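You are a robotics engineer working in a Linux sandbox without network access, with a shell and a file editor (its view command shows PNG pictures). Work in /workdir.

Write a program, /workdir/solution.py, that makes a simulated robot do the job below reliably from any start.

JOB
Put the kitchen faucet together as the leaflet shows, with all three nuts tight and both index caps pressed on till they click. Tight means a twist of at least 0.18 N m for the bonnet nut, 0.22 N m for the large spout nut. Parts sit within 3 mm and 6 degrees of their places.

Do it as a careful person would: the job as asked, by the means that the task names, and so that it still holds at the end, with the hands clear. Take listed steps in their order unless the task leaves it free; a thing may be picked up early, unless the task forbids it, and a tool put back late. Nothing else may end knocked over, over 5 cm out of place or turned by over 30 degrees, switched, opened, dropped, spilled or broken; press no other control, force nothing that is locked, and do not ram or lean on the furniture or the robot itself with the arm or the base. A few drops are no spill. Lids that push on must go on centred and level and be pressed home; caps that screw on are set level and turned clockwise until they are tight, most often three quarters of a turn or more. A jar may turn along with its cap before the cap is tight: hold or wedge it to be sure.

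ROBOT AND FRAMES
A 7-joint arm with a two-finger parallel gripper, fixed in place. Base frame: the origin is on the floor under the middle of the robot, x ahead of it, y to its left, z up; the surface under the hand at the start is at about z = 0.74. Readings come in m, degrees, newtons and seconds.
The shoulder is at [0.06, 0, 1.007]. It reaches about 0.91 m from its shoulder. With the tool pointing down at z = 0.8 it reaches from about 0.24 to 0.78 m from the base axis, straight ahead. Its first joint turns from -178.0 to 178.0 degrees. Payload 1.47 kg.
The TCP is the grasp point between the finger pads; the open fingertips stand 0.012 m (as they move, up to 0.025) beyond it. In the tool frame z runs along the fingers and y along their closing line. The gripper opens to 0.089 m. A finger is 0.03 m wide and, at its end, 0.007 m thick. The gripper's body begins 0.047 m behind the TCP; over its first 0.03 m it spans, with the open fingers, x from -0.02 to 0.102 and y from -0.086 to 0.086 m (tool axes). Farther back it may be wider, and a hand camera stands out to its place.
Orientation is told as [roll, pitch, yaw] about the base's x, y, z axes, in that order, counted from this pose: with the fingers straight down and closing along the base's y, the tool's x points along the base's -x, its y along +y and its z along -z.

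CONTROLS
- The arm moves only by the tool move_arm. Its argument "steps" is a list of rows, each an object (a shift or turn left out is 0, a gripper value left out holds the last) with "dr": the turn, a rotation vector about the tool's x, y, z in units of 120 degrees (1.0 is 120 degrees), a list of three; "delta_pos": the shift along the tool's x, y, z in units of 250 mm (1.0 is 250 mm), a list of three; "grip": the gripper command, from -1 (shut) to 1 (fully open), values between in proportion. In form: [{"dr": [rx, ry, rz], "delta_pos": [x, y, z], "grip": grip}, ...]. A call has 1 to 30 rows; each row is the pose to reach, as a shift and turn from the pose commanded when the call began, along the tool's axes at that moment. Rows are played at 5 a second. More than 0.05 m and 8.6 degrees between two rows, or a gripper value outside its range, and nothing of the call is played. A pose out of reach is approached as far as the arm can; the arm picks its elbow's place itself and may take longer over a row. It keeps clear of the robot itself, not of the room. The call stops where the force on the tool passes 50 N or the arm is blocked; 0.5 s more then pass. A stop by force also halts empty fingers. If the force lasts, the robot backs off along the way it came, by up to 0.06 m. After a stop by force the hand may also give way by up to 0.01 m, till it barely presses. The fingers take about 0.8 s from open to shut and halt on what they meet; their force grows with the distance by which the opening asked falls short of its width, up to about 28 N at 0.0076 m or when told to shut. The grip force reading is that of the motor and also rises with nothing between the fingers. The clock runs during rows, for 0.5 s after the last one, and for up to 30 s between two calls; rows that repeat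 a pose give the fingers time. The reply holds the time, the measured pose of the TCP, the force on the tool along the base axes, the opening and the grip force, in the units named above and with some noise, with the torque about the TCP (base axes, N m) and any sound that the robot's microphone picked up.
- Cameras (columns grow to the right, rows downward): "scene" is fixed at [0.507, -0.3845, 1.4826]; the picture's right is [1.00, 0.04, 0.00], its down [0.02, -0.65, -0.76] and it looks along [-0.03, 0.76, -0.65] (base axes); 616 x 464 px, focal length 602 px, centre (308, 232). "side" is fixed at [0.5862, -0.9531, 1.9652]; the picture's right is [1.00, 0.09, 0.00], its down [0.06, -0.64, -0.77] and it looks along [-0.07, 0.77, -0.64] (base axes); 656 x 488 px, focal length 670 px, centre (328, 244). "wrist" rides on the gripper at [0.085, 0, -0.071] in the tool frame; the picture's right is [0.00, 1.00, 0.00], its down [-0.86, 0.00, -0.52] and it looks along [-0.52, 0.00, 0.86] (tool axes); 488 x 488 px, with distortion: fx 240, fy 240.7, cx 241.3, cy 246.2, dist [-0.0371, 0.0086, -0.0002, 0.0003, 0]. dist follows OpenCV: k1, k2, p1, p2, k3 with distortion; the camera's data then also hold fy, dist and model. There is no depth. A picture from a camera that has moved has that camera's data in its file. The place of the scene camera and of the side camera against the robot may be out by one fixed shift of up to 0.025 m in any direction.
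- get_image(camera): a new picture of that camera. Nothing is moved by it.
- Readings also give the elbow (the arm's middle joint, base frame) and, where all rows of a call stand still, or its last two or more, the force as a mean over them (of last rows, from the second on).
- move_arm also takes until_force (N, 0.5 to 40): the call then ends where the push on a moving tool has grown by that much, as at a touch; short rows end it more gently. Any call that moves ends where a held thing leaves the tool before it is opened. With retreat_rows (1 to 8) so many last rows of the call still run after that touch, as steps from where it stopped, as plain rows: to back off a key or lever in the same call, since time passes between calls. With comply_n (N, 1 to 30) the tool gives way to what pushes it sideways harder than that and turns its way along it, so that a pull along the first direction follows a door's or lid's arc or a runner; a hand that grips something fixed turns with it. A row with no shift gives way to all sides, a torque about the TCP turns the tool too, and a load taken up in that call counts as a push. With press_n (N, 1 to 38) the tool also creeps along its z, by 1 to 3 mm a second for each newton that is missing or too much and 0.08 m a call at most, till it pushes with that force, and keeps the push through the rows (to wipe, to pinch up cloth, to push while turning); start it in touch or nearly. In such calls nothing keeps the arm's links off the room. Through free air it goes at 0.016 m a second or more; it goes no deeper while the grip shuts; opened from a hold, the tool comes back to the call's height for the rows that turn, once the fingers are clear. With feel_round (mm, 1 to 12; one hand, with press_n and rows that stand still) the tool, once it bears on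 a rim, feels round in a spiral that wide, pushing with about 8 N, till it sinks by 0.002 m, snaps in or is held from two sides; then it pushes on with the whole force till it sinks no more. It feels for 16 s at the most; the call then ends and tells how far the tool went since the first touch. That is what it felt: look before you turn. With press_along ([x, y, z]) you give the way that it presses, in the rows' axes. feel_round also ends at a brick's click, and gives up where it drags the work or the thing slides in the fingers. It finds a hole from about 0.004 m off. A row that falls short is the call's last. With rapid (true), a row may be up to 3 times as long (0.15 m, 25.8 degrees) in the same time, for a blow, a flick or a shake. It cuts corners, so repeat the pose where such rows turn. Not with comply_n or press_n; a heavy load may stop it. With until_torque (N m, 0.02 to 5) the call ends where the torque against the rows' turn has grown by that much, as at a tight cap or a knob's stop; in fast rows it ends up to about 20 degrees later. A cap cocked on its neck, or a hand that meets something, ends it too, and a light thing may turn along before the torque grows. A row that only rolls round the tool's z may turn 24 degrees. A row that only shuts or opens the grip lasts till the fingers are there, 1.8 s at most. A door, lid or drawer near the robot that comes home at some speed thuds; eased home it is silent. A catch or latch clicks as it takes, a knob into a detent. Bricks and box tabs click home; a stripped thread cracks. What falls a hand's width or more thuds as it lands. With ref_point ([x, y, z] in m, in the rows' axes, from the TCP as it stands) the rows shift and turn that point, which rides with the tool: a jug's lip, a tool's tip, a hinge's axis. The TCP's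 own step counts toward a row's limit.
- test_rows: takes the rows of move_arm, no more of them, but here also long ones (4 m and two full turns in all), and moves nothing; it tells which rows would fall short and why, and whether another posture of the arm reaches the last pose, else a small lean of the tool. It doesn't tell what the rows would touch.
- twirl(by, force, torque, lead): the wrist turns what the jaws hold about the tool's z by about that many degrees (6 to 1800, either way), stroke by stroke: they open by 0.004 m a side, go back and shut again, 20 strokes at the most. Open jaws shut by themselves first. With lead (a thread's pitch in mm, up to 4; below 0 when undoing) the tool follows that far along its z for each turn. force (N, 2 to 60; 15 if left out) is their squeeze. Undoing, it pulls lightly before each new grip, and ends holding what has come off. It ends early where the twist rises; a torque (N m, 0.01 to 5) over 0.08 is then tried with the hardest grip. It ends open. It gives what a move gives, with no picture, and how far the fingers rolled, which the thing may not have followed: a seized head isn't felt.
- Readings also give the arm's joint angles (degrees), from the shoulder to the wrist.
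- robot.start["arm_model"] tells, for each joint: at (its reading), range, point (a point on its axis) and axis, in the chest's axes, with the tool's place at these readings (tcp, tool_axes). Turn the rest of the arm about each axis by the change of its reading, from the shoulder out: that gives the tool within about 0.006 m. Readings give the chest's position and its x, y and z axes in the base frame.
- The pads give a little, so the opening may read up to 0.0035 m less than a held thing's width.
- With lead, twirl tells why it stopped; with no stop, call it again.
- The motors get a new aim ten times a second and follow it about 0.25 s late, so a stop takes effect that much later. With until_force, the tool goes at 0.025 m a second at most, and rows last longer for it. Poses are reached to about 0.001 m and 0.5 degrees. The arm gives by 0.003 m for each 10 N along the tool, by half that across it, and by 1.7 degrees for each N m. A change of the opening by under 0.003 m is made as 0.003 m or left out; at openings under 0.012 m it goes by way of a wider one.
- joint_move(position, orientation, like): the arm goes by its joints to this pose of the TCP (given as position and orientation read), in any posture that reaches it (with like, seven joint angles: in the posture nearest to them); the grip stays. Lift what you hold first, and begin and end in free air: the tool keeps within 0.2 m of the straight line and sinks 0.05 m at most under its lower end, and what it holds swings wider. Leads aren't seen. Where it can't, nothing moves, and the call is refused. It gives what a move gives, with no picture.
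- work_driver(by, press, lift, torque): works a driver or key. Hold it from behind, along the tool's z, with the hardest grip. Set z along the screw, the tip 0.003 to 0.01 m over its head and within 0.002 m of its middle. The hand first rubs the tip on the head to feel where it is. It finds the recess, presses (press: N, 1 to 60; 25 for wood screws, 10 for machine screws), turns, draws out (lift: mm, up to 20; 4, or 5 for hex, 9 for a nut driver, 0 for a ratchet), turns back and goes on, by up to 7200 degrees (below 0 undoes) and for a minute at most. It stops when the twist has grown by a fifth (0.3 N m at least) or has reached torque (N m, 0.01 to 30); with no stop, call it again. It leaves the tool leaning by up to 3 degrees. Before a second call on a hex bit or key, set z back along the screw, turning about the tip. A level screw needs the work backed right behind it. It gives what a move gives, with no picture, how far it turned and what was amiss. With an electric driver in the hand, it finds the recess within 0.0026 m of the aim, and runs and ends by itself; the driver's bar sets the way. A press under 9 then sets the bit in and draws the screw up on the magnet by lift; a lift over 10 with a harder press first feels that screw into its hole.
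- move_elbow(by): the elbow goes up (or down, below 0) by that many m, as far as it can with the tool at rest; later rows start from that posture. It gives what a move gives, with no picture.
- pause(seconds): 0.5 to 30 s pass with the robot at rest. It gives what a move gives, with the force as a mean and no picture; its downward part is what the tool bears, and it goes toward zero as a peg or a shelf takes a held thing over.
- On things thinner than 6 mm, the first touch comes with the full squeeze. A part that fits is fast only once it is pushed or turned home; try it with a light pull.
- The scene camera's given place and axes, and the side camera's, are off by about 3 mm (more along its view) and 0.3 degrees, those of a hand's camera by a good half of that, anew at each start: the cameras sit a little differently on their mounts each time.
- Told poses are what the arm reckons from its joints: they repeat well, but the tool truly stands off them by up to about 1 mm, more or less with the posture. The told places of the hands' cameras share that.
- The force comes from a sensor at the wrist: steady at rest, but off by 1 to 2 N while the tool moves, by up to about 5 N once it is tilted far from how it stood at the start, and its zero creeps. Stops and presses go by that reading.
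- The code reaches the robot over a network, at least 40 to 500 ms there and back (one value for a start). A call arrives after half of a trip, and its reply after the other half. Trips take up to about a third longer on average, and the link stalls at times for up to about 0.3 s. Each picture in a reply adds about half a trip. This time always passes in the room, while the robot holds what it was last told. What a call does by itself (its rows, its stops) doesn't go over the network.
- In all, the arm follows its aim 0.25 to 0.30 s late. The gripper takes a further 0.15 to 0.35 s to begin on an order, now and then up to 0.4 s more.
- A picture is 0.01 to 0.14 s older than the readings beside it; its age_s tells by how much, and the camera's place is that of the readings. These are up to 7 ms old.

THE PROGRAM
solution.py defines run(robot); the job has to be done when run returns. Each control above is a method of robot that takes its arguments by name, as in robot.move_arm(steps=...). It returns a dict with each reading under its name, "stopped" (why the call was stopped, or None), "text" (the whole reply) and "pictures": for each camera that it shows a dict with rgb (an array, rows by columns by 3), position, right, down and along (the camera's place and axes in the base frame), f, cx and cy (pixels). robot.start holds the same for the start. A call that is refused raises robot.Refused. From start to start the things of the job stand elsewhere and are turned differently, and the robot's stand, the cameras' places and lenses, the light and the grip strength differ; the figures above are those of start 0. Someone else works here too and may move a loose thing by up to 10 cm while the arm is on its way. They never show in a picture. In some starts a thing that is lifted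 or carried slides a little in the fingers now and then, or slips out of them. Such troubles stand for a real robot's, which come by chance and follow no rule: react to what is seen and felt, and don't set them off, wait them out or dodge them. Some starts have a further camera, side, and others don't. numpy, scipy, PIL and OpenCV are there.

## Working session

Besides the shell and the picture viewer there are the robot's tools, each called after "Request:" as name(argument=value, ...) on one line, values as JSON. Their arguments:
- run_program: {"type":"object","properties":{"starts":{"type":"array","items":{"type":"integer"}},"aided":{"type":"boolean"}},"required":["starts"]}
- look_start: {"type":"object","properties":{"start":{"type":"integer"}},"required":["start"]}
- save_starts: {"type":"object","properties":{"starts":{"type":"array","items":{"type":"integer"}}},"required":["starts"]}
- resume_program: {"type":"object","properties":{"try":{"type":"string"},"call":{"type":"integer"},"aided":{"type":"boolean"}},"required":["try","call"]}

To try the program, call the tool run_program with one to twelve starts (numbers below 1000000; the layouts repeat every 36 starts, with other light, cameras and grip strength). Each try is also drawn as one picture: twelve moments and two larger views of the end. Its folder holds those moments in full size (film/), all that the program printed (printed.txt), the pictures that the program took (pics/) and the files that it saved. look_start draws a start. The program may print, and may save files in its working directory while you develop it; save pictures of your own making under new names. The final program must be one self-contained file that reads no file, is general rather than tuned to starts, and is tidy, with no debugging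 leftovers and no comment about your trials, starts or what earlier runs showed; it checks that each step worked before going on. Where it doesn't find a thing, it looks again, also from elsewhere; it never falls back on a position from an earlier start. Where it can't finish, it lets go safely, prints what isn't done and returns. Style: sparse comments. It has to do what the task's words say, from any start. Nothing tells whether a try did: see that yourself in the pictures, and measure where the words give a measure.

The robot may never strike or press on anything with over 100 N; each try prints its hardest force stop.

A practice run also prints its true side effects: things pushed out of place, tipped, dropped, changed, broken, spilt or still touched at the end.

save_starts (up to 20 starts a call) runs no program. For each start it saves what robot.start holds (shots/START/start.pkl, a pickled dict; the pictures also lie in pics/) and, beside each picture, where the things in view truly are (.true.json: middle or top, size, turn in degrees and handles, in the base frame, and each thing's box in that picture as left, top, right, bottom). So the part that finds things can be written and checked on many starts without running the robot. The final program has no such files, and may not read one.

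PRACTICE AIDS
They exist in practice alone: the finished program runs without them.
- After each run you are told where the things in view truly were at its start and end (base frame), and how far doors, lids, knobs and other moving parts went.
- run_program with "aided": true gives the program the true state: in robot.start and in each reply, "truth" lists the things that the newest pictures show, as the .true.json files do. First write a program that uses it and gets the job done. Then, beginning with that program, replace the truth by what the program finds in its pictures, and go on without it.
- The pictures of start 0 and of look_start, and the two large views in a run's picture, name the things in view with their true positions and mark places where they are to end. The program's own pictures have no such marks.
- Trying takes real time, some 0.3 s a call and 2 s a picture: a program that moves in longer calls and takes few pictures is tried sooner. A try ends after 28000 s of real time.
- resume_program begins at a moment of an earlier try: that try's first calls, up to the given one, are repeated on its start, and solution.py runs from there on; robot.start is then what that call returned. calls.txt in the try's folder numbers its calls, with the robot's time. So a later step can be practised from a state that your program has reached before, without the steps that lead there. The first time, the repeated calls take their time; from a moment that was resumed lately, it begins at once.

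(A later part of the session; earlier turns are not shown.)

```bash
cd /workdir; cat src/c_vision.py
```

```text
# ---------------------------------------------------------------- pictures

class View:
    def __init__(self, picture, tool=None, width=OPEN):
        self.told = Frame(picture['position'], Rotation.from_matrix(
            np.c_[picture['right'], picture['down'], picture['along']]).as_matrix())
        self.camera = self.told
        self.focal = np.array([picture['f'], picture.get('fy', picture['f'])])
        self.centre = np.array([picture['cx'], picture['cy']])
        self.lens = picture.get('dist', np.zeros(5))
        self.image = cv2.GaussianBlur(picture['rgb'].astype('f4'), (0, 0), 0.7)
        self.slope = np.stack([cv2.Sobel(self.image, -1, 1, 0), cv2.Sobel(self.image, -1, 0, 1)], -1) / 8
        self.clear = np.zeros(self.image.shape[:2], np.uint8)
        self.clear[4:-4, 4:-4] = 1
        if tool is not None:
            self.hide_hand(tool, width)

    def hide_hand(self, tool, width):
        self.clear[404:] = 0
        sections = [(0.0155, 0.008, 0), (0.0155, 0.014, 0.016), (0.019, 0.028, 0.045), (0.019, 0.048, 0.08)]
        for side in (1, -1):
            corners = np.array([[x * half, side * (width / 2 + y), tip_reach(width) - back]
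                                for half, thick, back in sections for x in (1, -1) for y in (-0.0008, thick)])
            self.hide(tool.out(corners))

    def hide(self, points):
        points = points[self.camera.into(points)[:, 2] > 0.01]
        if len(points) > 2:
            cv2.fillConvexPoly(self.clear, cv2.convexHull(self.pixels(points).clip(-3000, 3000).astype('i4')), 0)

    def correct(self, mount):
        self.camera = self.told @ mount

    def pixels(self, points):
        q = self.camera.into(points)
        depth = np.maximum(q[..., 2], 1e-3)
        x, y = q[..., 0] / depth, q[..., 1] / depth
        r = np.minimum(x * x + y * y, 3.0)
        k1, k2, p1, p2, k3 = self.lens
        gain = 1 + r * (k1 + r * (k2 + r * k3))
        return np.stack([x * gain + 2 * p1 * x * y + p2 * (r + 2 * x * x),
                         y * gain + p1 * (r + 2 * y * y) + 2 * p2 * x * y], -1) * self.focal + self.centre

    def at(self, layer, pixels):
        columns = np.rint(pixels[..., 0]).clip(0, layer.shape[1] - 1).astype(int)
        rows = np.rint(pixels[..., 1]).clip(0, layer.shape[0] - 1).astype(int)
        return layer[rows, columns]

    def sees(self, points):
        return self.at(self.clear, self.pixels(points)) > 0

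    def edges(self, shape, frame):
        """The shape's visible edge points: own coordinates, pixels, normals and lengths in the picture."""
        edges = shape.outline(frame.into(self.camera.p))
        edges = edges[self.sees(frame.out(edges[:, :3]))]
        pixels = self.pixels(frame.out(edges[:, :3]))
        steps = (self.pixels(frame.out(edges[:, :3] + edges[:, 3:] / 10)) - pixels) * 10
        lengths = np.linalg.norm(steps, axis=1) + 1e-9
        return edges[:, :3], pixels, steps[:, ::-1] * [1, -1] / lengths[:, None], lengths

    def edginess(self, pixels, normals):
        slope = self.at(self.slope, pixels)
        across = slope[..., 0] * normals[:, :1] + slope[..., 1] * normals[:, 1:]
        along = slope[..., 1] * normals[:, :1] - slope[..., 0] * normals[:, 1:]
        return np.tanh(np.maximum(np.linalg.norm(across, axis=-1) - np.linalg.norm(along, axis=-1), 0) / 15)

    def snap(self, pixels, normals, reach):
        """Where the nearest strong edge crosses each normal, and how much to trust it."""
        offsets = np.arange(-reach - 0.5, reach + 0.6, 0.25)
        grid = (pixels[:, None] + normals[:, None] * offsets[:, None]).astype('f4')
        profile = cv2.remap(self.image, grid[..., 0], grid[..., 1], cv2.INTER_LINEAR)
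        change, offsets = np.linalg.norm(profile[:, 4:] - profile[:, :-4], axis=2), offsets[2:-2]
        best = (np.sqrt(change) * np.exp(-0.3 * (offsets / reach) ** 2)).argmax(1)
        peak = change[np.arange(len(best)), best]
        mass = np.maximum(change - 0.7 * peak[:, None], 0) * (np.abs(offsets - offsets[best, None]) < 1.3)
        found = pixels + normals * ((mass @ offsets) / (mass.sum(1) + 1e-9))[:, None]
        return found, np.clip((peak - 5) / 20, 0, 1)


def nudged(frame, step):
    return Frame(frame.p + step[:3], Rotation.from_rotvec(step[3:]).as_matrix() @ frame.R)


def edge_misfit(shape, frame, views, reach):
    """Matches the outline to the pictures; the result gives the misses for any nearby frame."""
    matches = []
    for view in views:
        points, pixels, normals, lengths = view.edges(shape, frame)
        if len(points):
            found, trust = view.snap(pixels, normals, reach)
            matches.append((view, points, found, normals * (trust * np.sqrt(np.minimum(lengths / 2, 1)))[:, None]))
    return lambda trial: np.concatenate([[]] + [((view.pixels(trial.out(points)) - found) * normals).sum(1)
                                                for view, points, found, normals in matches])


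def refine(shape, frame, views, freedom, reaches=(3, 2, 1.5)):
    """Fits the outline; freedom holds the shifts and turns allowed, each row of its likely size."""
    freedom, total = np.array(freedom), np.zeros(len(freedom))
    start = frame
    for reach in reaches:
        misfit = edge_misfit(shape, frame, views, reach)
        misses = misfit(frame)
        slopes = np.array([misfit(nudged(frame, row / 100)) - misses for row in freedom]).T * 100
        step = np.zeros(len(freedom))
        for _ in range(4):
            weights = 1 / (1 + ((misses + slopes @ step) / (0.3 * reach)) ** 2)
            normal = slopes.T @ (slopes * weights[:, None]) + np.eye(len(freedom))
            step = -np.linalg.solve(normal, slopes.T @ (misses * weights) + total)
        total += step
        frame = nudged(start, total @ freedom)
    return frame


def agreement(shape, frame, views, shifts=np.zeros((1, 3))):
    """The share of the outline that lies on edges in the pictures, for each shift of the shape."""
    found, whole = np.zeros(len(shifts)), 1e-9
    for view in views:
        points, pixels, normals, lengths = view.edges(shape, frame)
        if len(points) > 8:
            middle = frame.out(points.mean(0))
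            moves = view.pixels(middle + shifts) - view.pixels(middle)
            found += view.edginess(pixels + moves[:, None], normals) @ lengths
            whole += lengths.sum()
    return found / whole


def grid(half, step):
    ticks = np.arange(-half, half + step / 2, step)
    return np.array([(x, y, 0) for y in ticks for x in ticks])


def search(shape, frames, views, half, step):
    """The best of the frames, each slid about on the level."""
    shifts = grid(half, step)
    scores = np.array([agreement(shape, frame, views, shifts) for frame in frames])
    k, j = np.unravel_index(scores.argmax(), scores.shape)
    return frames[k].shifted(shifts[j])


def freedoms(x=0.0, y=0.0, z=0.0, roll=0.0, pitch=0.0, yaw=0.0):
    sizes = np.r_[x, y, z, np.radians([roll, pitch, yaw])]
    return np.diag(sizes)[sizes > 0]


def brass_triples(view, level):
    """Likely places of three brass ports in a row on a grey base, the best first."""
    log = np.log(cv2.GaussianBlur(view.image, (0, 0), 0.7) + 8)
    redness, yellowness = log[..., 0] - log[..., 1], log[..., 1] - log[..., 2]
    step = 0.004
    ticks = np.arange(-1, 1, step)
    x, y = np.meshgrid(ticks, ticks)

    def from_above(layer, z):
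        pixels = view.pixels(np.stack([x, y, np.full_like(x, z)], -1)).astype('f4')
        return cv2.GaussianBlur(cv2.remap(layer, pixels[..., 0], pixels[..., 1], cv2.INTER_LINEAR), (0, 0), 1.5)

    def sample(layer, points):
        return map_coordinates(layer, np.moveaxis((points[..., ::-1] + 1) / step, -1, 0), order=1)

    brass = from_above(np.clip(yellowness - 2 * np.maximum(redness - 0.3, 0), 0, 1.2), level - 0.015)
    brass -= cv2.GaussianBlur(brass, (0, 0), 7)
    grey = from_above(np.clip(0.6 - np.hypot(redness, yellowness), 0, 1), level - 0.038)
    yaws = np.arange(0, 180, 2)
    along = spin(UP, yaws)[:, None, :2, 0]
    triples = []
    for row, column in np.argwhere((brass == maximum_filter(brass, 7)) & (brass > 0.08)):
        middle = ticks[[column, row]]
        scores = (sample(brass, middle + along * np.c_[[x for x, _, _ in DECK.ports.values()]]).min(1)
                  * sample(grey, middle + along * np.c_[[-0.06, -0.045, 0.045, 0.06]]).mean(1))
        triples.append((scores.max(), Frame(np.r_[middle, level], spin(UP, yaws[scores.argmax()]))))
    return sorted(triples, key=lambda triple: -triple[0])


def calibrate(deck, views, mount):
    """Fits the ports and the hand camera's seat on its mount together."""
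    sizes = np.r_[0.02, 0.02, 0.01, 0.1, [0.002] * 3, [0.004] * 3]
    start, step = deck, np.r_[np.zeros(4), mount.p, Rotation.from_matrix(mount.R).as_rotvec()] / sizes

    def apply(step):
        change = step * sizes
        seat = nudged(Frame(np.zeros(3)), change[4:])
        for view in views:
            view.correct(seat)
        return nudged(start, np.r_[change[:3], 0, 0, change[3]]), seat

    for reach in (5, 4, 3, 2, 1.5, 1.5):
        misfit = edge_misfit(DECK, apply(step)[0], views, reach)
        step = least_squares(lambda s: np.r_[misfit(apply(s)[0]), s / 2], step, loss='soft_l1',
                             f_scale=0.25 * reach, max_nfev=8).x
    return apply(step)
```

```bash
cd /workdir; cat src/d_space.py src/e_arm.py
```

```text
# ---------------------------------------------------------------- free space
# A hand pose for planning is (x, y, z, azimuth, tilt); the closing line stays level.

CUBE_EDGES = np.array([np.roll(point, k) for k in range(3) for point in itertools.product((1, -1), (1, -1), np.linspace(-1, 1, 25))])


def pose_of(point, azimuth, tilt):
    radial = heading(point - SHOULDER)
    return np.r_[point, radial + wrap(azimuth - radial), tilt]


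def tool_at(pose):
    return Frame(pose[:3], hand_axes(pose[3], pose[4]))


def pose_near(tool):
    ahead = np.cross(UP, tool.R[:, 1])
    return pose_of(tool.p, heading(ahead), np.degrees(np.arctan2(tool.axis @ ahead, -tool.axis[2])))


def moved(pose, by):
    return pose + np.r_[by, 0, 0]


def between(a, b, step=0.008, angle=3.0):
    span = max(np.linalg.norm((b - a)[:3]) / step, np.abs(b - a)[3:].sum() / angle)
    return np.linspace(a, b, int(span) + 2)


def hand_balls(width):
    """The gripper, its camera and the flange as rows of x, y, z, radius."""
    tip, half = tip_reach(width), width / 2
    side = [(x, half + 0.0035, tip - z, 0.0038) for x in (-0.0117, -0.004, 0.004, 0.0117) for z in (0.0035, 0.011)]
    side += [(x, half + 0.007, tip - z, 0.007) for x in (-0.0085, 0, 0.0085) for z in (0.022, 0.035)]
    side += [(0, half + 0.014, tip - 0.048, 0.016), (0, half + 0.026, tip - 0.061, 0.012)]
    swing = np.arcsin((half - 0.009) / 0.055)
    side += [(0, 0.035 + arm * np.sin(swing + bend), -0.091 + arm * np.cos(swing + bend), 0.0105)
             for arm, bend in ((0.048, 0.42), (0.03, 0.6))]
    side += [(0, 0.033, -0.066, 0.022), (0, 0.011, -0.066, 0.022), (0, 0.025, -0.095, 0.031), (0, 0.018, -0.125, 0.04),
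             (0, 0.045, -0.17, 0.013)]
    side += [(-0.044, 0.006, z, 0.014) for z in (-0.086, -0.103, -0.12)]
    side += [(x, 0.007, z, 0.009) for x, z in ((0.0825, -0.08), (0.0935, -0.0735), (0.099, -0.083), (0.088, -0.09))]
    middle = [(0, 0, -0.165, 0.052), (0, 0, -0.205, 0.05), (0, 0, -0.25, 0.058), (0.068, 0, -0.098, 0.01), (0.05, 0, -0.11, 0.01)]
    return np.r_[side, np.array(side) * [1, -1, 1, 1], middle]


def elbow_and_wrist(poses):
    """Where the arm's joints lie with the elbow up, and how far the wrist is from the shoulder."""
    upper, fore = 0.2976, 0.3511
    along = hand_axes(poses[:, 3], poses[:, 4])[:, :, 2]
    flange = poses[:, :3] - 0.247 * along
    inward = SHOULDER - flange
    wrist = flange + 0.076 * unit(inward - (inward * along).sum(1)[:, None] * along)
    stretch = np.linalg.norm(wrist - SHOULDER, axis=1)[:, None]
    out = (wrist - SHOULDER) / stretch
    ahead = (stretch ** 2 + upper ** 2 - fore ** 2) / (2 * stretch)
    rise = np.sqrt(np.maximum(upper ** 2 - ahead ** 2, 0))
    return SHOULDER + ahead * out + rise * unit(UP - out[:, 2:] * out), wrist, stretch[:, 0]


def within_reach(poses, spare):
    """Whether the arm takes the poses neither stretched out nor with a straight or flipped wrist."""
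    elbow, wrist, stretch = elbow_and_wrist(poses)
    fingers, forearm = hand_axes(poses[:, 3], poses[:, 4])[:, :, 2], unit(wrist - elbow)
    side = unit(np.cross(UP, wrist - SHOULDER))
    under = unit(np.cross(side, forearm) - 0.227 * forearm)
    down, aside = (fingers * under).sum(1), np.abs((fingers * side).sum(1))
    bent = (np.hypot(down, aside) > 0.2 + 0.08 * spare) & (down > (0.15 * spare - 0.55) * aside)
    swing = np.abs(poses[:, 3] - heading(poses[:, :3] - SHOULDER))
    return bent & (swing < 171 - 0.6 * np.abs(poses[:, 4]) - 4 * spare) & (stretch > 0.22) & (stretch < 0.647 - 0.002 * spare)


class Solid:
    """A box, or with two half sizes a cylinder, about the origin of a frame."""

    def __init__(self, frame, *half):
        self.frame, self.half = frame, np.array(half)
        self.top = self.rims()[:, 2].max()

    def distance(self, points):
        q = np.abs(self.frame.into(points))
        if len(self.half) == 2:
            q = np.stack([np.hypot(q[..., 0], q[..., 1]), q[..., 2]], -1)
        q -= self.half
        return np.linalg.norm(np.maximum(q, 0), axis=-1) + np.minimum(q.max(-1), 0)

    def rims(self):
        if len(self.half) == 2:
            return self.frame.out(np.r_[ring(*self.half, 12), -ring(*self.half, 12)])
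        return self.frame.out(CUBE_EDGES * self.half)


class Space:
    """Room for the hand at one opening, with what it carries, among solids."""

    def __init__(self, solids, width, load=None, floor=-1.0):
        self.solids, self.floor = solids, floor
        self.balls = hand_balls(width) if load is None else np.r_[hand_balls(width), load]

    def clearance(self, poses, spare=1):
        """The least gap at each pose, up to 0.03; -1 where the arm can't take the pose."""
        poses = np.atleast_2d(poses)
        axes = hand_axes(poses[:, 3], poses[:, 4])
        hand = poses[:, None, :3] + self.balls[:, :3] @ axes.transpose(0, 2, 1)
        elbow, wrist, _ = elbow_and_wrist(poses)
        forearm = wrist[:, None] + np.c_[[0, 0.2, 0.4]] * (elbow - wrist)[:, None]
        centres, radii = np.concatenate([hand, forearm], 1), np.r_[self.balls[:, 3], 0.068, 0.06, 0.06]
        lows = centres[..., 2] - radii
        gaps = np.where(within_reach(poses, spare) & (lows.min(1) > self.floor), 0.03, -1.0)
        for solid in self.solids:
            near = (gaps > -1) & (lows.min(1) < solid.top + 0.03)
            if near.any():
                low = lows[near].min(0) < solid.top + 0.03
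                gaps[near] = np.minimum(gaps[near], (solid.distance(centres[near][:, low]) - radii[low]).min(1))
        return gaps

    def lowest(self, pose):
        return (tool_at(pose).out(self.balls[:, :3])[:, 2] - self.balls[:, 3]).min()

    def least(self, *poses):
        """The least gap along straight moves through the poses."""
        return self.clearance(np.concatenate([between(a, b) for a, b in zip(poses, poses[1:])])).min()

    def route(self, start, goal, rng, margin=0.018):
        """Poses to pass on the way to the goal, found by growing a tree from each end."""
        ends, weights = np.array([start, goal]), np.array([1, 1, 1, 0.002, 0.003])
        allowed = np.clip(self.clearance(ends, 0) - 0.002, -0.005, margin)

        def free(a, b):
            poses = between(a, b, 0.015, 5.0)
            away = np.linalg.norm((poses[:, None] - ends) * weights, axis=2)
            needed = np.minimum((allowed + 0.15 * away).min(1), margin)
            return ((self.clearance(poses, 0) >= needed) | (away.min(1) < 0.008)).all()

        def pulled_taut(path):
            for share, k in itertools.product((0.5, 0.4, 0.3, 0.2, 0.1), range(1, len(path) - 1)):
                for aim in (path[k - 1] + path[k + 1]) / 2, path[k - 1], path[k + 1]:
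                    via = path[k] + share * (aim - path[k])
                    if free(path[k - 1], via) and free(via, path[k + 1]):
                        path[k] = via
            return path[1:]

        if free(start, goal):
            return [goal]
        trees = [[[start]], [[goal]]]
        for attempt in range(900):
            point = start[:3] + rng.uniform(-0.1, 1.1) * (goal - start)[:3] + rng.normal(0, 0.03 + attempt / 4000, 3)
            point[2] = rng.uniform(ends[:, 2].min(), min(ends[:, 2].max() + 0.04 + attempt / 400, 1.2))
            turn = start[3:] + rng.uniform(0, 1, 2) * (goal - start)[3:] + rng.normal(0, min(attempt / 4, 30), 2)
            via = np.r_[point, turn[0], np.clip(turn[1], -50, 62)]
            if self.clearance(via)[0] < margin:
                continue
            grown = []
            for tree in trees:
                nearest = min(tree, key=lambda path: np.linalg.norm((path[-1] - via) * weights))
                if free(nearest[-1], via):
                    tree.append(nearest + [via])
                    grown.append(tree[-1])
            if len(grown) == 2:
                rest, path = grown[0][1:] + grown[1][-2::-1], [start]
                while rest:
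                    k = next((k for k in range(len(rest) - 1, 0, -1) if free(path[-1], rest[k])), 0)
                    path.append(rest[k])
                    rest = rest[k + 1:]
                return pulled_taut(path)
        raise Failed('no free way for the hand')


# ---------------------------------------------------------------- the arm

class Arm:
    """Tool frames here include the offset between the arm's readings and the hand camera's."""

    def __init__(self, robot):
        self.robot, self.sounds = robot, []
        self.offset, self.offsets = np.zeros(3), []
        self.note(robot.start)

    def note(self, reply):
        turn = Rotation.from_euler('xyz', reply['orientation'], degrees=True).as_matrix()
        self.tool = Frame(reply['position'] + self.offset, turn @ TOOL_AT_ZERO)
        self.force, self.torque = np.array(reply['force']), np.array(reply['ft_torque'])
        self.width, self.joints = reply['width'], np.array(reply['joint angles'])
        self.elbow, self.stopped, self.text = np.array(reply['elbow']), reply['stopped'], reply['text']
        self.sounds += [row for row in self.text.splitlines() if row.startswith('heard')]

    @property
    def pose(self):
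        return pose_near(self.tool)

    def play(self, frames, **options):
        """Passes through tool frames until they are done or the arm is stopped."""
        for first in range(0, len(frames), 30):
            rows = []
            for frame in frames[first:first + 30]:
                step = self.tool.inverse() @ frame
                rows.append({'delta_pos': (step.p / 0.25).tolist(),
                             'dr': (Rotation.from_matrix(step.R).as_rotvec(degrees=True) / 120).tolist()})
            self.note(self.robot.move_arm(steps=rows, **options))
            if self.stopped or 'out of reach' in self.text:
                break

    def glide(self, goal, step=0.02, **options):
        """Goes straight to a tool frame."""
        shift = goal.p - self.tool.p
        turn = Rotation.from_matrix(goal.R @ self.tool.R.T).as_rotvec(degrees=True)
        n = int(max(np.linalg.norm(shift) / step, np.linalg.norm(turn) / 6)) + 1
        frames = [Frame(self.tool.p + shift * k / n, spin(turn, k / n) @ self.tool.R) for k in range(1, n + 1)]
        self.play(frames + frames[-1:], **options)

    def turn(self, centre, degrees, **options):
        """Turns clockwise about an upright axis."""
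        angles = np.linspace(0, degrees, int(abs(degrees) / 7.6) + 2)[1:]
        self.play([self.tool.turned(spin(UP, -angle), centre) for angle in angles], **options)

    def follow(self, path, pace=1.0):
        for goal in path:
            self.play([tool_at(pose) for pose in between(self.pose, goal, 0.04 * pace, 7.0)[1:]])
            if self.stopped:
                raise Failed(f'the arm was stopped: {self.stopped}')
            if np.linalg.norm(self.tool.p - goal[:3]) > 0.006 or np.abs(self.pose - goal)[3:].max() > 3:
                raise Failed('the arm fell short')

    def grip(self, width):
        self.note(self.robot.move_arm(steps=[{'grip': float(np.clip(2 * width / OPEN - 1, -1, 1))}]))

    def press(self, force, rows=10, **options):
        down = (-UP @ self.tool.R).tolist()
        self.note(self.robot.move_arm(steps=[{}] * rows, press_n=force, press_along=down, **options))

    def rest(self):
        self.note(self.robot.pause(seconds=0.5))

    def raise_elbow(self):
        sag = elbow_and_wrist(self.pose[None])[0][0, 2] - self.elbow[2]
        if sag > 0.02:
            self.note(self.robot.move_elbow(by=float(sag)))

    def unwind(self, pose):
        tool = tool_at(pose)
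        radial = heading(tool.p - SHOULDER)
        angles = Rotation.from_matrix(tool.R @ TOOL_AT_ZERO).as_euler('xyz', degrees=True)
        like = [float(radial), 0, 0, 110, 0, 80, float(radial - pose[3])]
        self.note(self.robot.joint_move(position=tool.p.tolist(), orientation=angles.tolist(), like=like))

    def picture(self):
        picture = self.robot.get_image(camera='wrist')['pictures']['wrist']
        told = self.tool.shifted(-self.offset)
        self.offsets.append(picture['position'] - told.out(EYE))
        self.offset = np.median(self.offsets, axis=0)
        self.tool = told.shifted(self.offset)
        return picture
```

```bash
cd /workdir; cat src/f_bench.py src/g_plan.py
```

```text
# ---------------------------------------------------------------- what lies where

UPRIGHT, LYING, INVERTED = WAYS = range(3)


class Part:
    def __init__(self, shape, frame, score=0.0):
        self.shape, self.frame, self.score = shape, frame, score
        self.port, self.turned = None, 0.0

    @property
    def loose(self):
        return self.port is None and self.shape is not SPOUT

    @property
    def way(self):
        return int(np.searchsorted([35, 145], lean(self.frame.axis)))

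    @property
    def lying(self):
        return self.way == LYING

    @property
    def width(self):
        return FITS[self.shape].width * (1.155 if self.lying and self.shape.hexagon else 1)


def rest_frames(shape, way, point, level):
    """The frames in which a part can rest that way on a surface, with its coloured band over the point."""
    tipped = spin([0, 1, 0], (0, shape.side_lean, 180)[way])
    turns = spin(UP, np.arange(0, 360 if way == LYING else 60 if shape.hexagon else 1, 15)) @ tipped
    return [Frame(np.r_[point[:2] - R[:2, 2] * shape.band_level, level + shape.drop(R)], R) for R in turns]


class Bench:
    CELL = 0.0025

    def __init__(self, deck, views):
        self.fixtures, self.parts, self.fallen, self.blocked = {DECK: deck}, [], set(), []
        self.ticks = np.arange(-0.5, 0.5, self.CELL), np.arange(-0.3, 0.28, self.CELL)
        bare = self.cells(0)[30:90:3, 80:320:3].reshape(-1, 3)
        wood = np.log(np.concatenate([view.at(view.image, view.pixels(bare[view.sees(bare)])) for view in views]) + 8)
        self.wood = np.median(wood, axis=0)
        self.wood_tint = np.median(wood[:, :2] - wood[:, 1:], axis=0)

    @property
    def deck(self):
        return self.fixtures[DECK]

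    @property
    def level(self):
        return self.deck.p[2] - DECK.height

    def port(self, name):
        return self.deck.out([DECK.ports[name][0], 0, 0])

    def cells(self, height):
        x, y = np.meshgrid(*self.ticks)
        return self.deck.out(np.stack([x, y, np.full_like(x, height - DECK.height)], -1))

    def solids(self, without=()):
        things = [(shape, frame) for shape, frame in self.fixtures.items()]
        things += [(part.shape, part.frame) for part in self.parts if part not in without and part.frame]
        return [solid for shape, frame in things for solid in shape.solids(frame)]

    def tints(self, pixels):
        """How well pixels match each colour of part, with the table as the white balance."""
        log = np.log(pixels + 8)
        red = log[..., 0] - log[..., 1] - self.wood_tint[0] + 0.28
        yellow = log[..., 1] - log[..., 2] - self.wood_tint[1] + 0.36
        light = log[..., 1] - self.wood[1]
        plain = np.clip((0.46 - np.abs(red + yellow)) / 0.15, 0, 1) * (np.abs(red - yellow) < 0.25)
        return {'red': np.clip((red - yellow - 0.2) / 0.2, 0, 1), 'blue': np.clip((-red - yellow - 0.08) / 0.18, 0, 1),
                'metal': plain, 'white': plain * np.clip(1 + (light + 0.3) / 0.5, 0, 1),
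                'black': np.maximum(plain, light < -1.1) * np.clip(-light / 0.3, 0, 1)}

    def unhidden(self, view):
        """The view without the pixels in which something large may stand before the table."""
        view = copy.copy(view)
        view.clear = view.clear.copy()
        for solid in self.solids([part for part in self.parts if part.loose]):
            view.hide(solid.rims())
        return view

    def shows(self, part, views):
        """Whether enough of a part is in sight to judge it."""
        return any(view.sees(part.frame.out(part.shape.rims[:, :3])).mean() > 0.45 for view in views)

    def sweep(self, shape, views, height, yaws):
        """Frames at which a flat outline best matches the edges at that height, over the whole table."""
        cells, field, seen = self.cells(height), 0, 0
        for view in views:
            pixels = view.pixels(cells).astype('f4')
            image = cv2.remap(view.image, pixels[..., 0], pixels[..., 1], cv2.INTER_LINEAR)
            slant = ((cv2.Sobel(image, -1, 1, 0) + 1j * cv2.Sobel(image, -1, 0, 1)) ** 2).sum(-1) / 64
            mask = cv2.erode(view.at(self.unhidden(view).clear, pixels), np.ones((3, 3)))
            field, seen = field + mask * slant / (np.abs(slant) + 150), seen + mask
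        field = field / np.maximum(seen, 2)
        layers = [cv2.GaussianBlur(layer.astype('f4'), (0, 0), 0.8) for layer in (field.real, field.imag)]
        edges, found = shape.outline(UP), []
        half = int(np.linalg.norm(edges[:, :2], axis=1).max() / self.CELL) + 2
        for yaw in yaws:
            turn = spin(UP, yaw)
            columns, rows = np.rint(edges[:, :3] @ turn.T / self.CELL + half).astype(int).T[:2]
            kernel = np.zeros((2 * half + 1, 2 * half + 1), complex)
            kernel[rows, columns] = -np.exp(2j * np.radians(heading(edges[:, 3:] @ turn.T)))
            score = sum(cv2.filter2D(layer, -1, weights.astype('f4'), borderType=cv2.BORDER_CONSTANT)
                        for layer, weights in zip(layers, (kernel.real, kernel.imag)))
            cell = np.unravel_index(score.argmax(), score.shape)
            found.append((score[cell], Frame(cells[cell], self.deck.R @ turn)))
        return [frame for _, frame in sorted(found, key=lambda pair: -pair[0])[:4]]

    def find_fixtures(self, views):
        """Finds the leaflet, the two wooden blocks and the spout; returns whether all were there."""
        self.fixtures = {DECK: self.deck}
        footprint = Block(2 * LEAFLET.half_width, 0.185, 0)
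        guesses = {LEAFLET: lambda: [frame @ Frame([0, -0.0925, 0]) for frame in self.sweep(footprint, views, 0, range(-24, 25))],
                   RACK: lambda: self.sweep(RACK, views, 2 * RACK.half[2], range(0, 180, 5)),
                   SPOUT_STAND: lambda: self.sweep(SPOUT_STAND, views, 2 * SPOUT_STAND.half[2], range(0, 180, 5))}
        for shape, guess in guesses.items():
            fits = [refine(shape, frame, views, freedoms(0.005, 0.005, yaw=3), (5, 3, 2)) for frame in guess()]
            best = max(fits, key=lambda frame: agreement(shape, frame, views)[0])
            if agreement(shape, best, views)[0] > 0.5:
                self.fixtures[shape] = best
        return len(self.fixtures) == 4

    def find_spout(self, views):
        stand = self.fixtures[SPOUT_STAND]
        turns = [stand @ Frame([0, 0, 0], spin(UP, yaw) @ spin([1, 0, 0], 1.7)) for yaw in np.arange(0, 360, 2.5)]
        frame = max(turns, key=lambda frame: agreement(SPOUT, frame, views)[0])
        frame = refine(SPOUT, frame, views, freedoms(0.0003, 0.0003, 0, 0.3, 0.3, 2))
        return Part(SPOUT, frame, agreement(SPOUT, frame, views)[0])

    def spots(self, views, least=0.22):
        """Places on the table that have a part's colour in most of the views."""
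        layers = [(view, self.tints(view.image)) for view in views]
        spots = []
        for height in (0.008, 0.02, 0.031):
            cells = self.cells(height)
            sums, seen = dict.fromkeys(('red', 'blue', 'metal'), 0), 0
            for view, tints in layers:
                pixels = view.pixels(cells)
                open_ = view.at(view.clear, pixels)
                seen = seen + open_
                for colour in sums:
                    sums[colour] = sums[colour] + open_ * view.at(tints[colour], pixels)
            for colour, total in sums.items():
                share, size = (total / np.maximum(seen, 1)).astype('f4'), 3.6 if colour == 'metal' else 1.8
                peaks = cv2.GaussianBlur(share, (0, 0), size) - cv2.GaussianBlur(share, (0, 0), 12)
                spots += [(peaks[row, column], colour, cells[row, column])
                          for row, column in np.argwhere((peaks == maximum_filter(peaks, 9)) & (peaks > least))]
        kept = []
        for _, colour, point in sorted(spots, key=lambda spot: -spot[0]):
            if all(np.linalg.norm((point - other)[:2]) > 0.016 or colour != shade for shade, other in kept):
                kept.append((colour, point))
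        return kept

    def likeness(self, shape, frame, views):
        """How well both the outline and the colour of a part match, from 0 to 1."""
        matches = [[0.0]]
        for view in views:
            points = frame.out(shape.skin(frame.into(view.camera.p)))
            matches.append(self.tints(view.at(view.image, view.pixels(points[view.sees(points)])))[shape.colour])
        return agreement(shape, frame, views)[0] * min(np.concatenate(matches).mean() / 0.75, 1)

    def settle(self, shape, frame, views):
        """Refits a resting part without lifting it off its surface."""
        turns = shape.hexagon or 20 < lean(frame.axis) < 160
        return refine(shape, frame, views, freedoms(0.004, 0.004, yaw=8 * turns))

    def readings(self, shapes, point, views, ways=WAYS, likely=UPRIGHT, spread=0.009):
        """Each way that one of the shapes could rest near a point, the most like first."""
        found = []
        for shape, way in itertools.product(shapes, ways):
            if way != INVERTED or shape in self.fallen:
                frame = search(shape, rest_frames(shape, way, point, self.level), views, spread, 0.0018)
                frame = self.settle(shape, frame, views)
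                found.append(Part(shape, frame, self.likeness(shape, frame, views) * (1 if way == likely else 0.85)))
        return sorted(found, key=lambda part: -part.score)

    def find_parts(self, views, shapes):
        """Finds the given loose parts; those not seen are left out."""
        views = [self.unhidden(view) for view in views]
        spots, wanted, found = self.spots(views), list(shapes), []
        for ways, enough in (((UPRIGHT, INVERTED), 0.6), (WAYS, 0.36)):
            readings = []
            for colour, point in spots:
                if all(np.linalg.norm((point - part.frame.p)[:2]) > part.shape.radius + 0.006 for part in found):
                    facing = sorted((view for view in views if view.sees(point)),
                                    key=lambda view: np.linalg.norm(view.camera.p - point))
                    alike = [shape for shape in dict.fromkeys(wanted if LYING in ways else shapes) if shape.hue == colour]
                    readings += self.readings(alike, point, facing[:3], ways)[:1]
            for part in sorted(readings, key=lambda part: -part.score):
                apart = all(np.linalg.norm(part.frame.p - other.frame.p) > 0.8 * (part.shape.radius + other.shape.radius)
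                            for other in found)
                if part.score > enough and part.shape in wanted and apart:
                    wanted.remove(part.shape)
                    found.append(part)
        return found


# ---------------------------------------------------------------- choosing grasps

class Fit:
    """How a part is held and where it goes.

    hold and lowest: heights over its lower end of the gripped spot and of the lowest the fingers may come;
    entry and seat: heights of its lower end over the port's top; probe: the opening for pressing on its top.
    """

    def __init__(self, width, hold, lowest, entry, seat, push, probe=None):
        self.width, self.hold, self.lowest = width, hold, lowest
        self.entry, self.seat, self.push, self.probe = entry, seat, push, probe


CARTRIDGE_FIT = Fit(0.008, hold=0.055, lowest=0.038, entry=0.0, seat=-0.024, push=26, probe=0.0)
CAP_FIT = Fit(0.019, hold=0.008, lowest=0.002, entry=0.050, seat=0.040, push=8, probe=0.0)
FITS = {HOT_CARTRIDGE: CARTRIDGE_FIT, COLD_CARTRIDGE: CARTRIDGE_FIT, HOT_CAP: CAP_FIT, COLD_CAP: CAP_FIT,
        BUSHING: Fit(0.0335, hold=0.0275, lowest=0.0232, entry=0.0, seat=-0.022, push=16, probe=0.019),
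        BONNET_NUT: Fit(0.037, hold=0.012, lowest=0.0025, entry=0.050, seat=-0.004, push=8),
        LARGE_NUT: Fit(0.045, hold=0.011, lowest=0.0025, entry=0.010, seat=-0.004, push=8),
        KNOB: Fit(0.046, hold=0.012, lowest=0.0025, entry=0.050, seat=0.015, push=10, probe=0.02)}
STEPS = [(HOT_CARTRIDGE, 'hot'), (COLD_CARTRIDGE, 'cold'), (BUSHING, 'middle'), (BONNET_NUT, 'hot'),
         (BONNET_NUT, 'cold'), (LARGE_NUT, 'middle'), (KNOB, 'hot'), (KNOB, 'cold'), (HOT_CAP, 'hot'),
         (COLD_CAP, 'cold'), (SPOUT, 'middle')]
CRUISE, SPOUT_SEAT, SPOUT_HOLD = 0.08, 0.013, 0.085


@functools.lru_cache(None)
def pad_spot(*limits, aside=0.0):
    """The best spot on the pad (across, from the tip) for a point; each limit is a tilt and the room under the point."""
    across, depth = np.meshgrid(np.arange(-0.012, 0.0121, 0.0005), np.arange(0.0025, 0.0161, 0.0005))
    worth = np.minimum(depth, 0.015 - np.abs(across)) + 0.1 * (depth - np.abs(across))
    worth[across * aside < aside ** 2 - 1e-9] = -1
    for tilt, room in limits:
        sin, cos = np.sin(np.radians(tilt)), np.cos(np.radians(tilt))
        worth[0.015 * abs(sin) + across * sin + depth * cos > room + 1e-6] = -1
    best = worth.argmax()
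    return (across.flat[best], depth.flat[best]) if worth.flat[best] > 0 else None


def holding(point, azimuth, tilt, width, spot):
    """The hand pose that has the point at that spot between the pads."""
    return pose_of(point - hand_axes(azimuth, tilt) @ [spot[0], 0, tip_reach(width) - spot[1]], azimuth, tilt)


def slant(axis, azimuth):
    """The tilt of a hand at that azimuth whose fingers point down along the axis."""
    return np.degrees(np.arctan2(-axis @ spin(UP, azimuth)[:, 0], axis[2]))


def upright_tilt(in_hand):
    """The tilt of the hand at which a held part stands upright."""
    return np.degrees(np.arctan2(in_hand.axis[0], -in_hand.axis[2]))


def strain(poses):
    """The cost of a wrist that is swung far round or an arm that is nearly straight."""
    poses = np.atleast_2d(poses)
    swing = np.abs(poses[:, 3] - heading(poses[:, :3] - SHOULDER))
    return swing / 200 + np.maximum(swing - 130, 0) / 60 + np.maximum(elbow_and_wrist(poses)[2] - 0.632, 0) * 60


def gripped(tool, frame):
    """A part's frame in the hand, once the fingers have centred it and laid its axis along the pads."""
    seen = tool.inverse() @ frame
    level = Rotation.align_vectors([unit(seen.axis * [1, 0, 1])], [seen.axis])[0].as_matrix()
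    return Frame(seen.p * [1, 0, 1], level @ seen.R)


def load_of(shape, in_hand):
    balls = shape.balls()
    return np.c_[in_hand.out(balls[:, :3]), balls[:, 3]]


def squeeze(gap):
    """The cost of a narrow gap."""
    return np.interp(gap, (-0.003, 0.001, 0.002, 0.004, 0.007, 0.012), (14, 5, 2.7, 1.3, 0.45, 0))


def way_out(space, pose, rise):
    """The clearer way up from a pose, straight or back along the fingers: its gap and its end."""
    fingers, rise = tool_at(pose).axis, max(rise, 0.02)
    back = fingers * [1, 1, 0] / max(-fingers[2], 0.4)
    ends = [moved(pose, (UP - back * share) * rise) for share in (0, 0.4, 1)]
    gaps = [min(space.least(pose, end), space.clearance(end)[0] - 0.002) - 0.0005 * k for k, end in enumerate(ends)]
    return max(gaps), ends[int(np.argmax(gaps))]


class Grasp:
    """final_slant is None if the part can go straight to its port, else the slant to set it down at."""

    def __init__(self, pose, above, opening, closed, gap, cost, final_slant=None):
        self.pose, self.above, self.opening, self.closed = pose, above, opening, closed
        self.gap, self.cost, self.final_slant = gap, cost, final_slant


class Planner:
    def __init__(self, bench):
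        self.bench = bench

    def space(self, width, without=(), load=None, floor=0.0):
        """Free space with a floor at some height over the table."""
        column = Solid(Frame(SHOULDER - 0.15 * UP), 0.1, 0.2)
        return Space(self.bench.solids(without) + [column], width, load, self.bench.level + floor)

    def space_at(self, port, width, without=()):
        """Free space without the port itself and what sits on it."""
        space = self.space(width, [part for part in self.bench.parts if part.port == port] + list(without))
        space.solids = [solid for solid in space.solids if solid.distance(self.bench.port(port)) > 0.003]
        return space

    def port_pose(self, part, in_hand, port):
        """The hand pose that seats a held part upright on a port, and its cost; None if there is none."""
        fit, tilt = FITS[part.shape], upright_tilt(in_hand)
        middle = self.bench.port(port) + UP * (fit.seat + part.shape.height / 2)
        poses = np.array([pose_of(middle - hand_axes(azimuth, tilt) @ in_hand.p, azimuth, tilt)
                          for azimuth in heading(middle - SHOULDER) + np.arange(-130, 131, 10)])
        space = self.space_at(port, fit.width + 0.02, [part])
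        gaps = np.min([space.clearance(moved(poses, UP * lift)) for lift in (0, fit.entry - fit.seat + 0.015, 0.075)], axis=0)
        costs = np.where(gaps > 0.005, strain(poses) + np.maximum(0.02 - gaps, 0) * 50, np.inf)
        return (poses[costs.argmin()], costs.min()) if np.isfinite(costs.min()) else None

    def resting_place(self, part, in_hand, final_slant):
        """The hand pose that sets a held part down on a clear bit of the table, and its cost; None if there is none."""
        bench, tilt = self.bench, wrap(upright_tilt(in_hand) + final_slant)
        ends = [bench.deck.into(frame.p)[0] for frame in bench.fixtures.values()]
        spots = bench.deck.out([(x, y, -DECK.height) for x in np.arange(min(ends), max(ends), 0.025) for y in (-0.11, -0.135, -0.16)])
        space = self.space(FITS[part.shape].width + 0.024, [part])
        room = np.min([solid.distance(spots) for solid in space.solids], axis=0)
        costs = 3 - np.minimum(room, 0.08) * 30 + np.abs(np.linalg.norm((spots - SHOULDER)[:, :2], axis=1) - 0.5) * 2
        R = hand_axes(0, tilt) @ in_hand.R
        poses, totals = [], []
        for k, swing in itertools.product(np.argsort(costs)[:8], range(-120, 121, 20)):
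            azimuth = heading(spots[k] - SHOULDER) + swing
            poses.append(pose_of(spots[k] + UP * part.shape.drop(R) - hand_axes(azimuth, tilt) @ in_hand.p, azimuth, tilt))
            foot = abs(wrap(swing + heading(-R[:, 2])))
            totals.append(costs[k] + abs(swing) / 300 + bool(final_slant) * abs(foot - 70) / 40)
        poses = np.array(poses)
        gaps = np.minimum(space.clearance(poses), space.clearance(moved(poses, UP * CRUISE)))
        totals = np.where(gaps > 0.012, totals, np.inf)
        return (poses[totals.argmin()], totals.min()) if np.isfinite(totals.min()) else None

    def options(self, part, final_slant, fine):
        """Hand poses on a part that let it be put down at the final slant, with the hand's tilt then and a cost."""
        shape, frame, fit = part.shape, part.frame, FITS[part.shape]
        point = frame.out(UP * (fit.hold - shape.height / 2))
        if part.lying:
            azimuths = [(heading(frame.axis) + a + skew, abs(skew) / 15) for a in (0, 180) for skew in ((0, -8, 8) if fine else (0,))]
        elif shape.hexagon:
            azimuths = [(frame.yaw + a + skew, abs(skew) / 25) for a in range(30, 390, 60) for skew in (range(-20, 21, 5) if fine else (0,))]
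        else:
            azimuths = [(self.bench.deck.yaw + a, 0) for a in range(0, 360, 4 if fine else 10)]
        tilts = (-58, -50, -42, -34, -25, -15, 0, 10, 20, 30, 38, 45, 53, 61) + fine * (-8, 5, 15, 25, 34, 42, 49)
        floor = frame.p[2] - shape.drop(frame.R)
        rest = shape.drop(spin([0, 1, 0], final_slant)) + (fit.hold - shape.height / 2) * np.cos(np.radians(final_slant))
        found = []
        for (azimuth, cost), tilt, aside in itertools.product(azimuths, tilts, (0.0,) + fine * (0.005, -0.005, 0.01, -0.01)):
            own = round(wrap(tilt - slant(frame.axis, azimuth)))
            final = wrap(own + final_slant)
            limits = [(tilt, round(point[2] - floor - 0.0025, 4)), (final, rest - 0.0025)]
            if final_slant == 0 or fit is CARTRIDGE_FIT:
                limits.append((own, fit.hold - fit.lowest))
            spot = pad_spot(*limits, aside=aside) if abs(final) <= 62 else None
            if spot:
                cost += (abs(tilt) + abs(final)) / 60 + 0.5 * (tilt < 0) + 60 * abs(aside)
                pose = holding(point, azimuth, tilt, part.width, spot)
                found.append((pose, final, cost))
                if fine and shape is not BUSHING and not part.lying:
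                    found.append((moved(pose, UP * 0.003), final, cost + 0.4))
        return found

    def openings(self, part, options, fine):
        """The free options, each with its cost, gap, hand pose, tilt at the end and opening, the best first.

        Off centre, one finger first slides the part away from whatever crowds it.
        """
        poses, finals, costs = (np.array(column) for column in zip(*options))
        costs, found = costs + strain(poses), []
        slides = fine and (part.lying or part.shape.height < 0.03)
        for slack, aside, risk in [(0.024, 0, 0), (0.011, 0, 0.3)] + slides * [(0.011, y, 0.9) for y in (0.008, -0.008, 0.018, -0.018)]:
            opening = min(part.width + slack + 2 * abs(aside), OPEN)
            trials = poses.copy()
            trials[:, :3] += hand_axes(poses[:, 3], poses[:, 4])[:, :, 1] * np.sign(aside) * (opening - part.width - slack) / 2
            gaps = np.minimum(*(self.space(width, [part]).clearance(trials) for width in (opening, part.width)))
            for pose in self.bench.blocked:
                gaps -= 0.004 * (np.abs(trials - pose) < [0.006, 0.006, 0.006, 5, 5]).all(1)
            found += [(costs[k] + risk, gaps[k], trials[k], finals[k], opening) for k in np.flatnonzero(gaps > -0.002)]
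            best = np.argsort(costs - 400 * gaps)[:900]
            poses, finals, costs = poses[best], finals[best], costs[best]
        return sorted(found, key=lambda row: row[0] + squeeze(row[1]))[:400]

    def best_grasp(self, part, final_slant, place, fine):
        """The best free grasp for which place(in_hand) finds a pose."""
        options, places, best = self.options(part, final_slant, fine), {}, None
        for cost, gap, pose, final, opening in self.openings(part, options, fine) if options else ():
            if best and cost + squeeze(gap) + min(found[1] for found in places.values() if found) >= best.cost:
                break
            in_hand = gripped(tool_at(pose), part.frame)
            if final not in places:
                places[final] = place(in_hand)
            if places[final] is None:
                continue
            space = self.space(opening, [part])
            lowest = min(space.lowest(pose), part.frame.p[2] - part.shape.drop(part.frame.R))
            way, above = way_out(space, pose, self.bench.level + CRUISE - lowest)
            carried = self.space(part.width, [part], load_of(part.shape, in_hand), floor=-1)
            if way > -0.003 and carried.least(pose, above) > min(carried.clearance(pose)[0], way, 0.004) - 0.002:
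                gap = min(gap, way + 0.002)
                if best is None or cost + squeeze(gap) + places[final][1] < best.cost:
                    best = Grasp(pose, above, opening, part.width, gap, cost + squeeze(gap) + places[final][1])
        return best

    def grasp(self, part, port):
        """A grasp that takes the part to its port, or else sets it down better; None if there is none."""
        ways = [(None, lambda in_hand: self.port_pose(part, in_hand, port))] if port else []
        ways += [(final_slant, functools.partial(self.resting_place, part, final_slant=final_slant))
                 for final_slant in (0, part.shape.side_lean, -part.shape.side_lean)
                 if final_slant == 0 or part.way != UPRIGHT]
        best = None
        for final_slant, place in ways:
            grasp = self.best_grasp(part, final_slant or 0, place, False)
            if grasp is None or grasp.gap < 0.007:
                grasp = self.best_grasp(part, final_slant or 0, place, True) or grasp
            if grasp and (best is None or grasp.gap > best.gap + 0.0015):
                best, best.final_slant = grasp, final_slant
            if best and best.gap > 0.003:
                break
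        return best

    def gets_shut_in(self, part):
        """Whether the steps before a part's own will leave it much harder to grip than it is now."""
        turn = max(k for k, (shape, _) in enumerate(STEPS) if shape is part.shape)
        later = [shape for shape, _ in STEPS[turn:]]
        future = copy.copy(self.bench)
        future.parts = [other for other in future.parts if other.shape in later]
        future.parts += [self.seated(shape, port) for shape, port in STEPS[:turn]]
        then = Planner(future).grasp(part, STEPS[turn][1])
        if then and then.gap > 0.004:
            return False
        now = self.grasp(part, None)
        return bool(now) and (then is None or now.gap > then.gap + 0.002)

    def seated(self, shape, port, yaw=0.0):
        part = Part(shape, Frame(self.bench.port(port) + UP * (FITS[shape].seat + shape.height / 2), spin(UP, yaw)))
        part.port = port
        return part

    def over_port(self, port, height, width, azimuths, spot, sweep=0):
        """The most upright hand pose on a port's axis that can also turn clockwise by the sweep."""
        point, space, best = self.bench.port(port) + UP * height, self.space_at(port, width), (np.inf, None)
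        for tilt, azimuth in itertools.product((0, 8, 15, 22, 30, 40), azimuths):
            poses = np.array([holding(point, azimuth - turn, tilt, width, spot(tilt)) for turn in range(0, sweep + 1, 15)])
            cost = tilt / 10 + 2 * strain(poses).max()
            if cost < best[0]:
                gap = space.clearance(np.r_[poses, moved(poses, UP * 0.06)]).min()
                if gap > 0.004 and cost + squeeze(gap) < best[0]:
                    best = cost + squeeze(gap), poses[0]
        if best[1] is None:
            raise Failed(f'the {port} port is out of reach')
        return best[1]

    def spout_hold(self, spout, seated):
        """The tool's place on the riser, in the spout's frame, that is free both where the spout is and where it goes."""
        others, itself, best = self.space(0.05, [spout]), Space(SPOUT.solids(spout.frame), 0.05), (np.inf, None)
        for tilt, azimuth in itertools.product(range(35, 81, 5), range(0, 360, 10)):
            axes = hand_axes(azimuth, tilt)
            hold = Frame(UP * SPOUT_HOLD - axes[:, 2] * (tip_reach(0.02) - 0.017), axes)
            poses = [pose_near(frame @ hold) for frame in (spout.frame, seated)]
            backs = [moved(pose, -0.075 * tool_at(pose).axis) for pose in poses]
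            stations = np.array(poses + backs + [moved(pose, UP * 0.06) for pose in poses])
            gap = others.clearance(stations).min()
            if gap > 0.004:
                gap = min(gap, itself.least(poses[0], backs[0]))
                cost = abs(tilt - 60) / 40 + squeeze(gap) + strain(stations).max()
                if gap > 0.004 and cost < best[0]:
                    best = cost, hold
        if best[1] is None:
            raise Failed('the spout cannot be gripped')
        return best[1]
```

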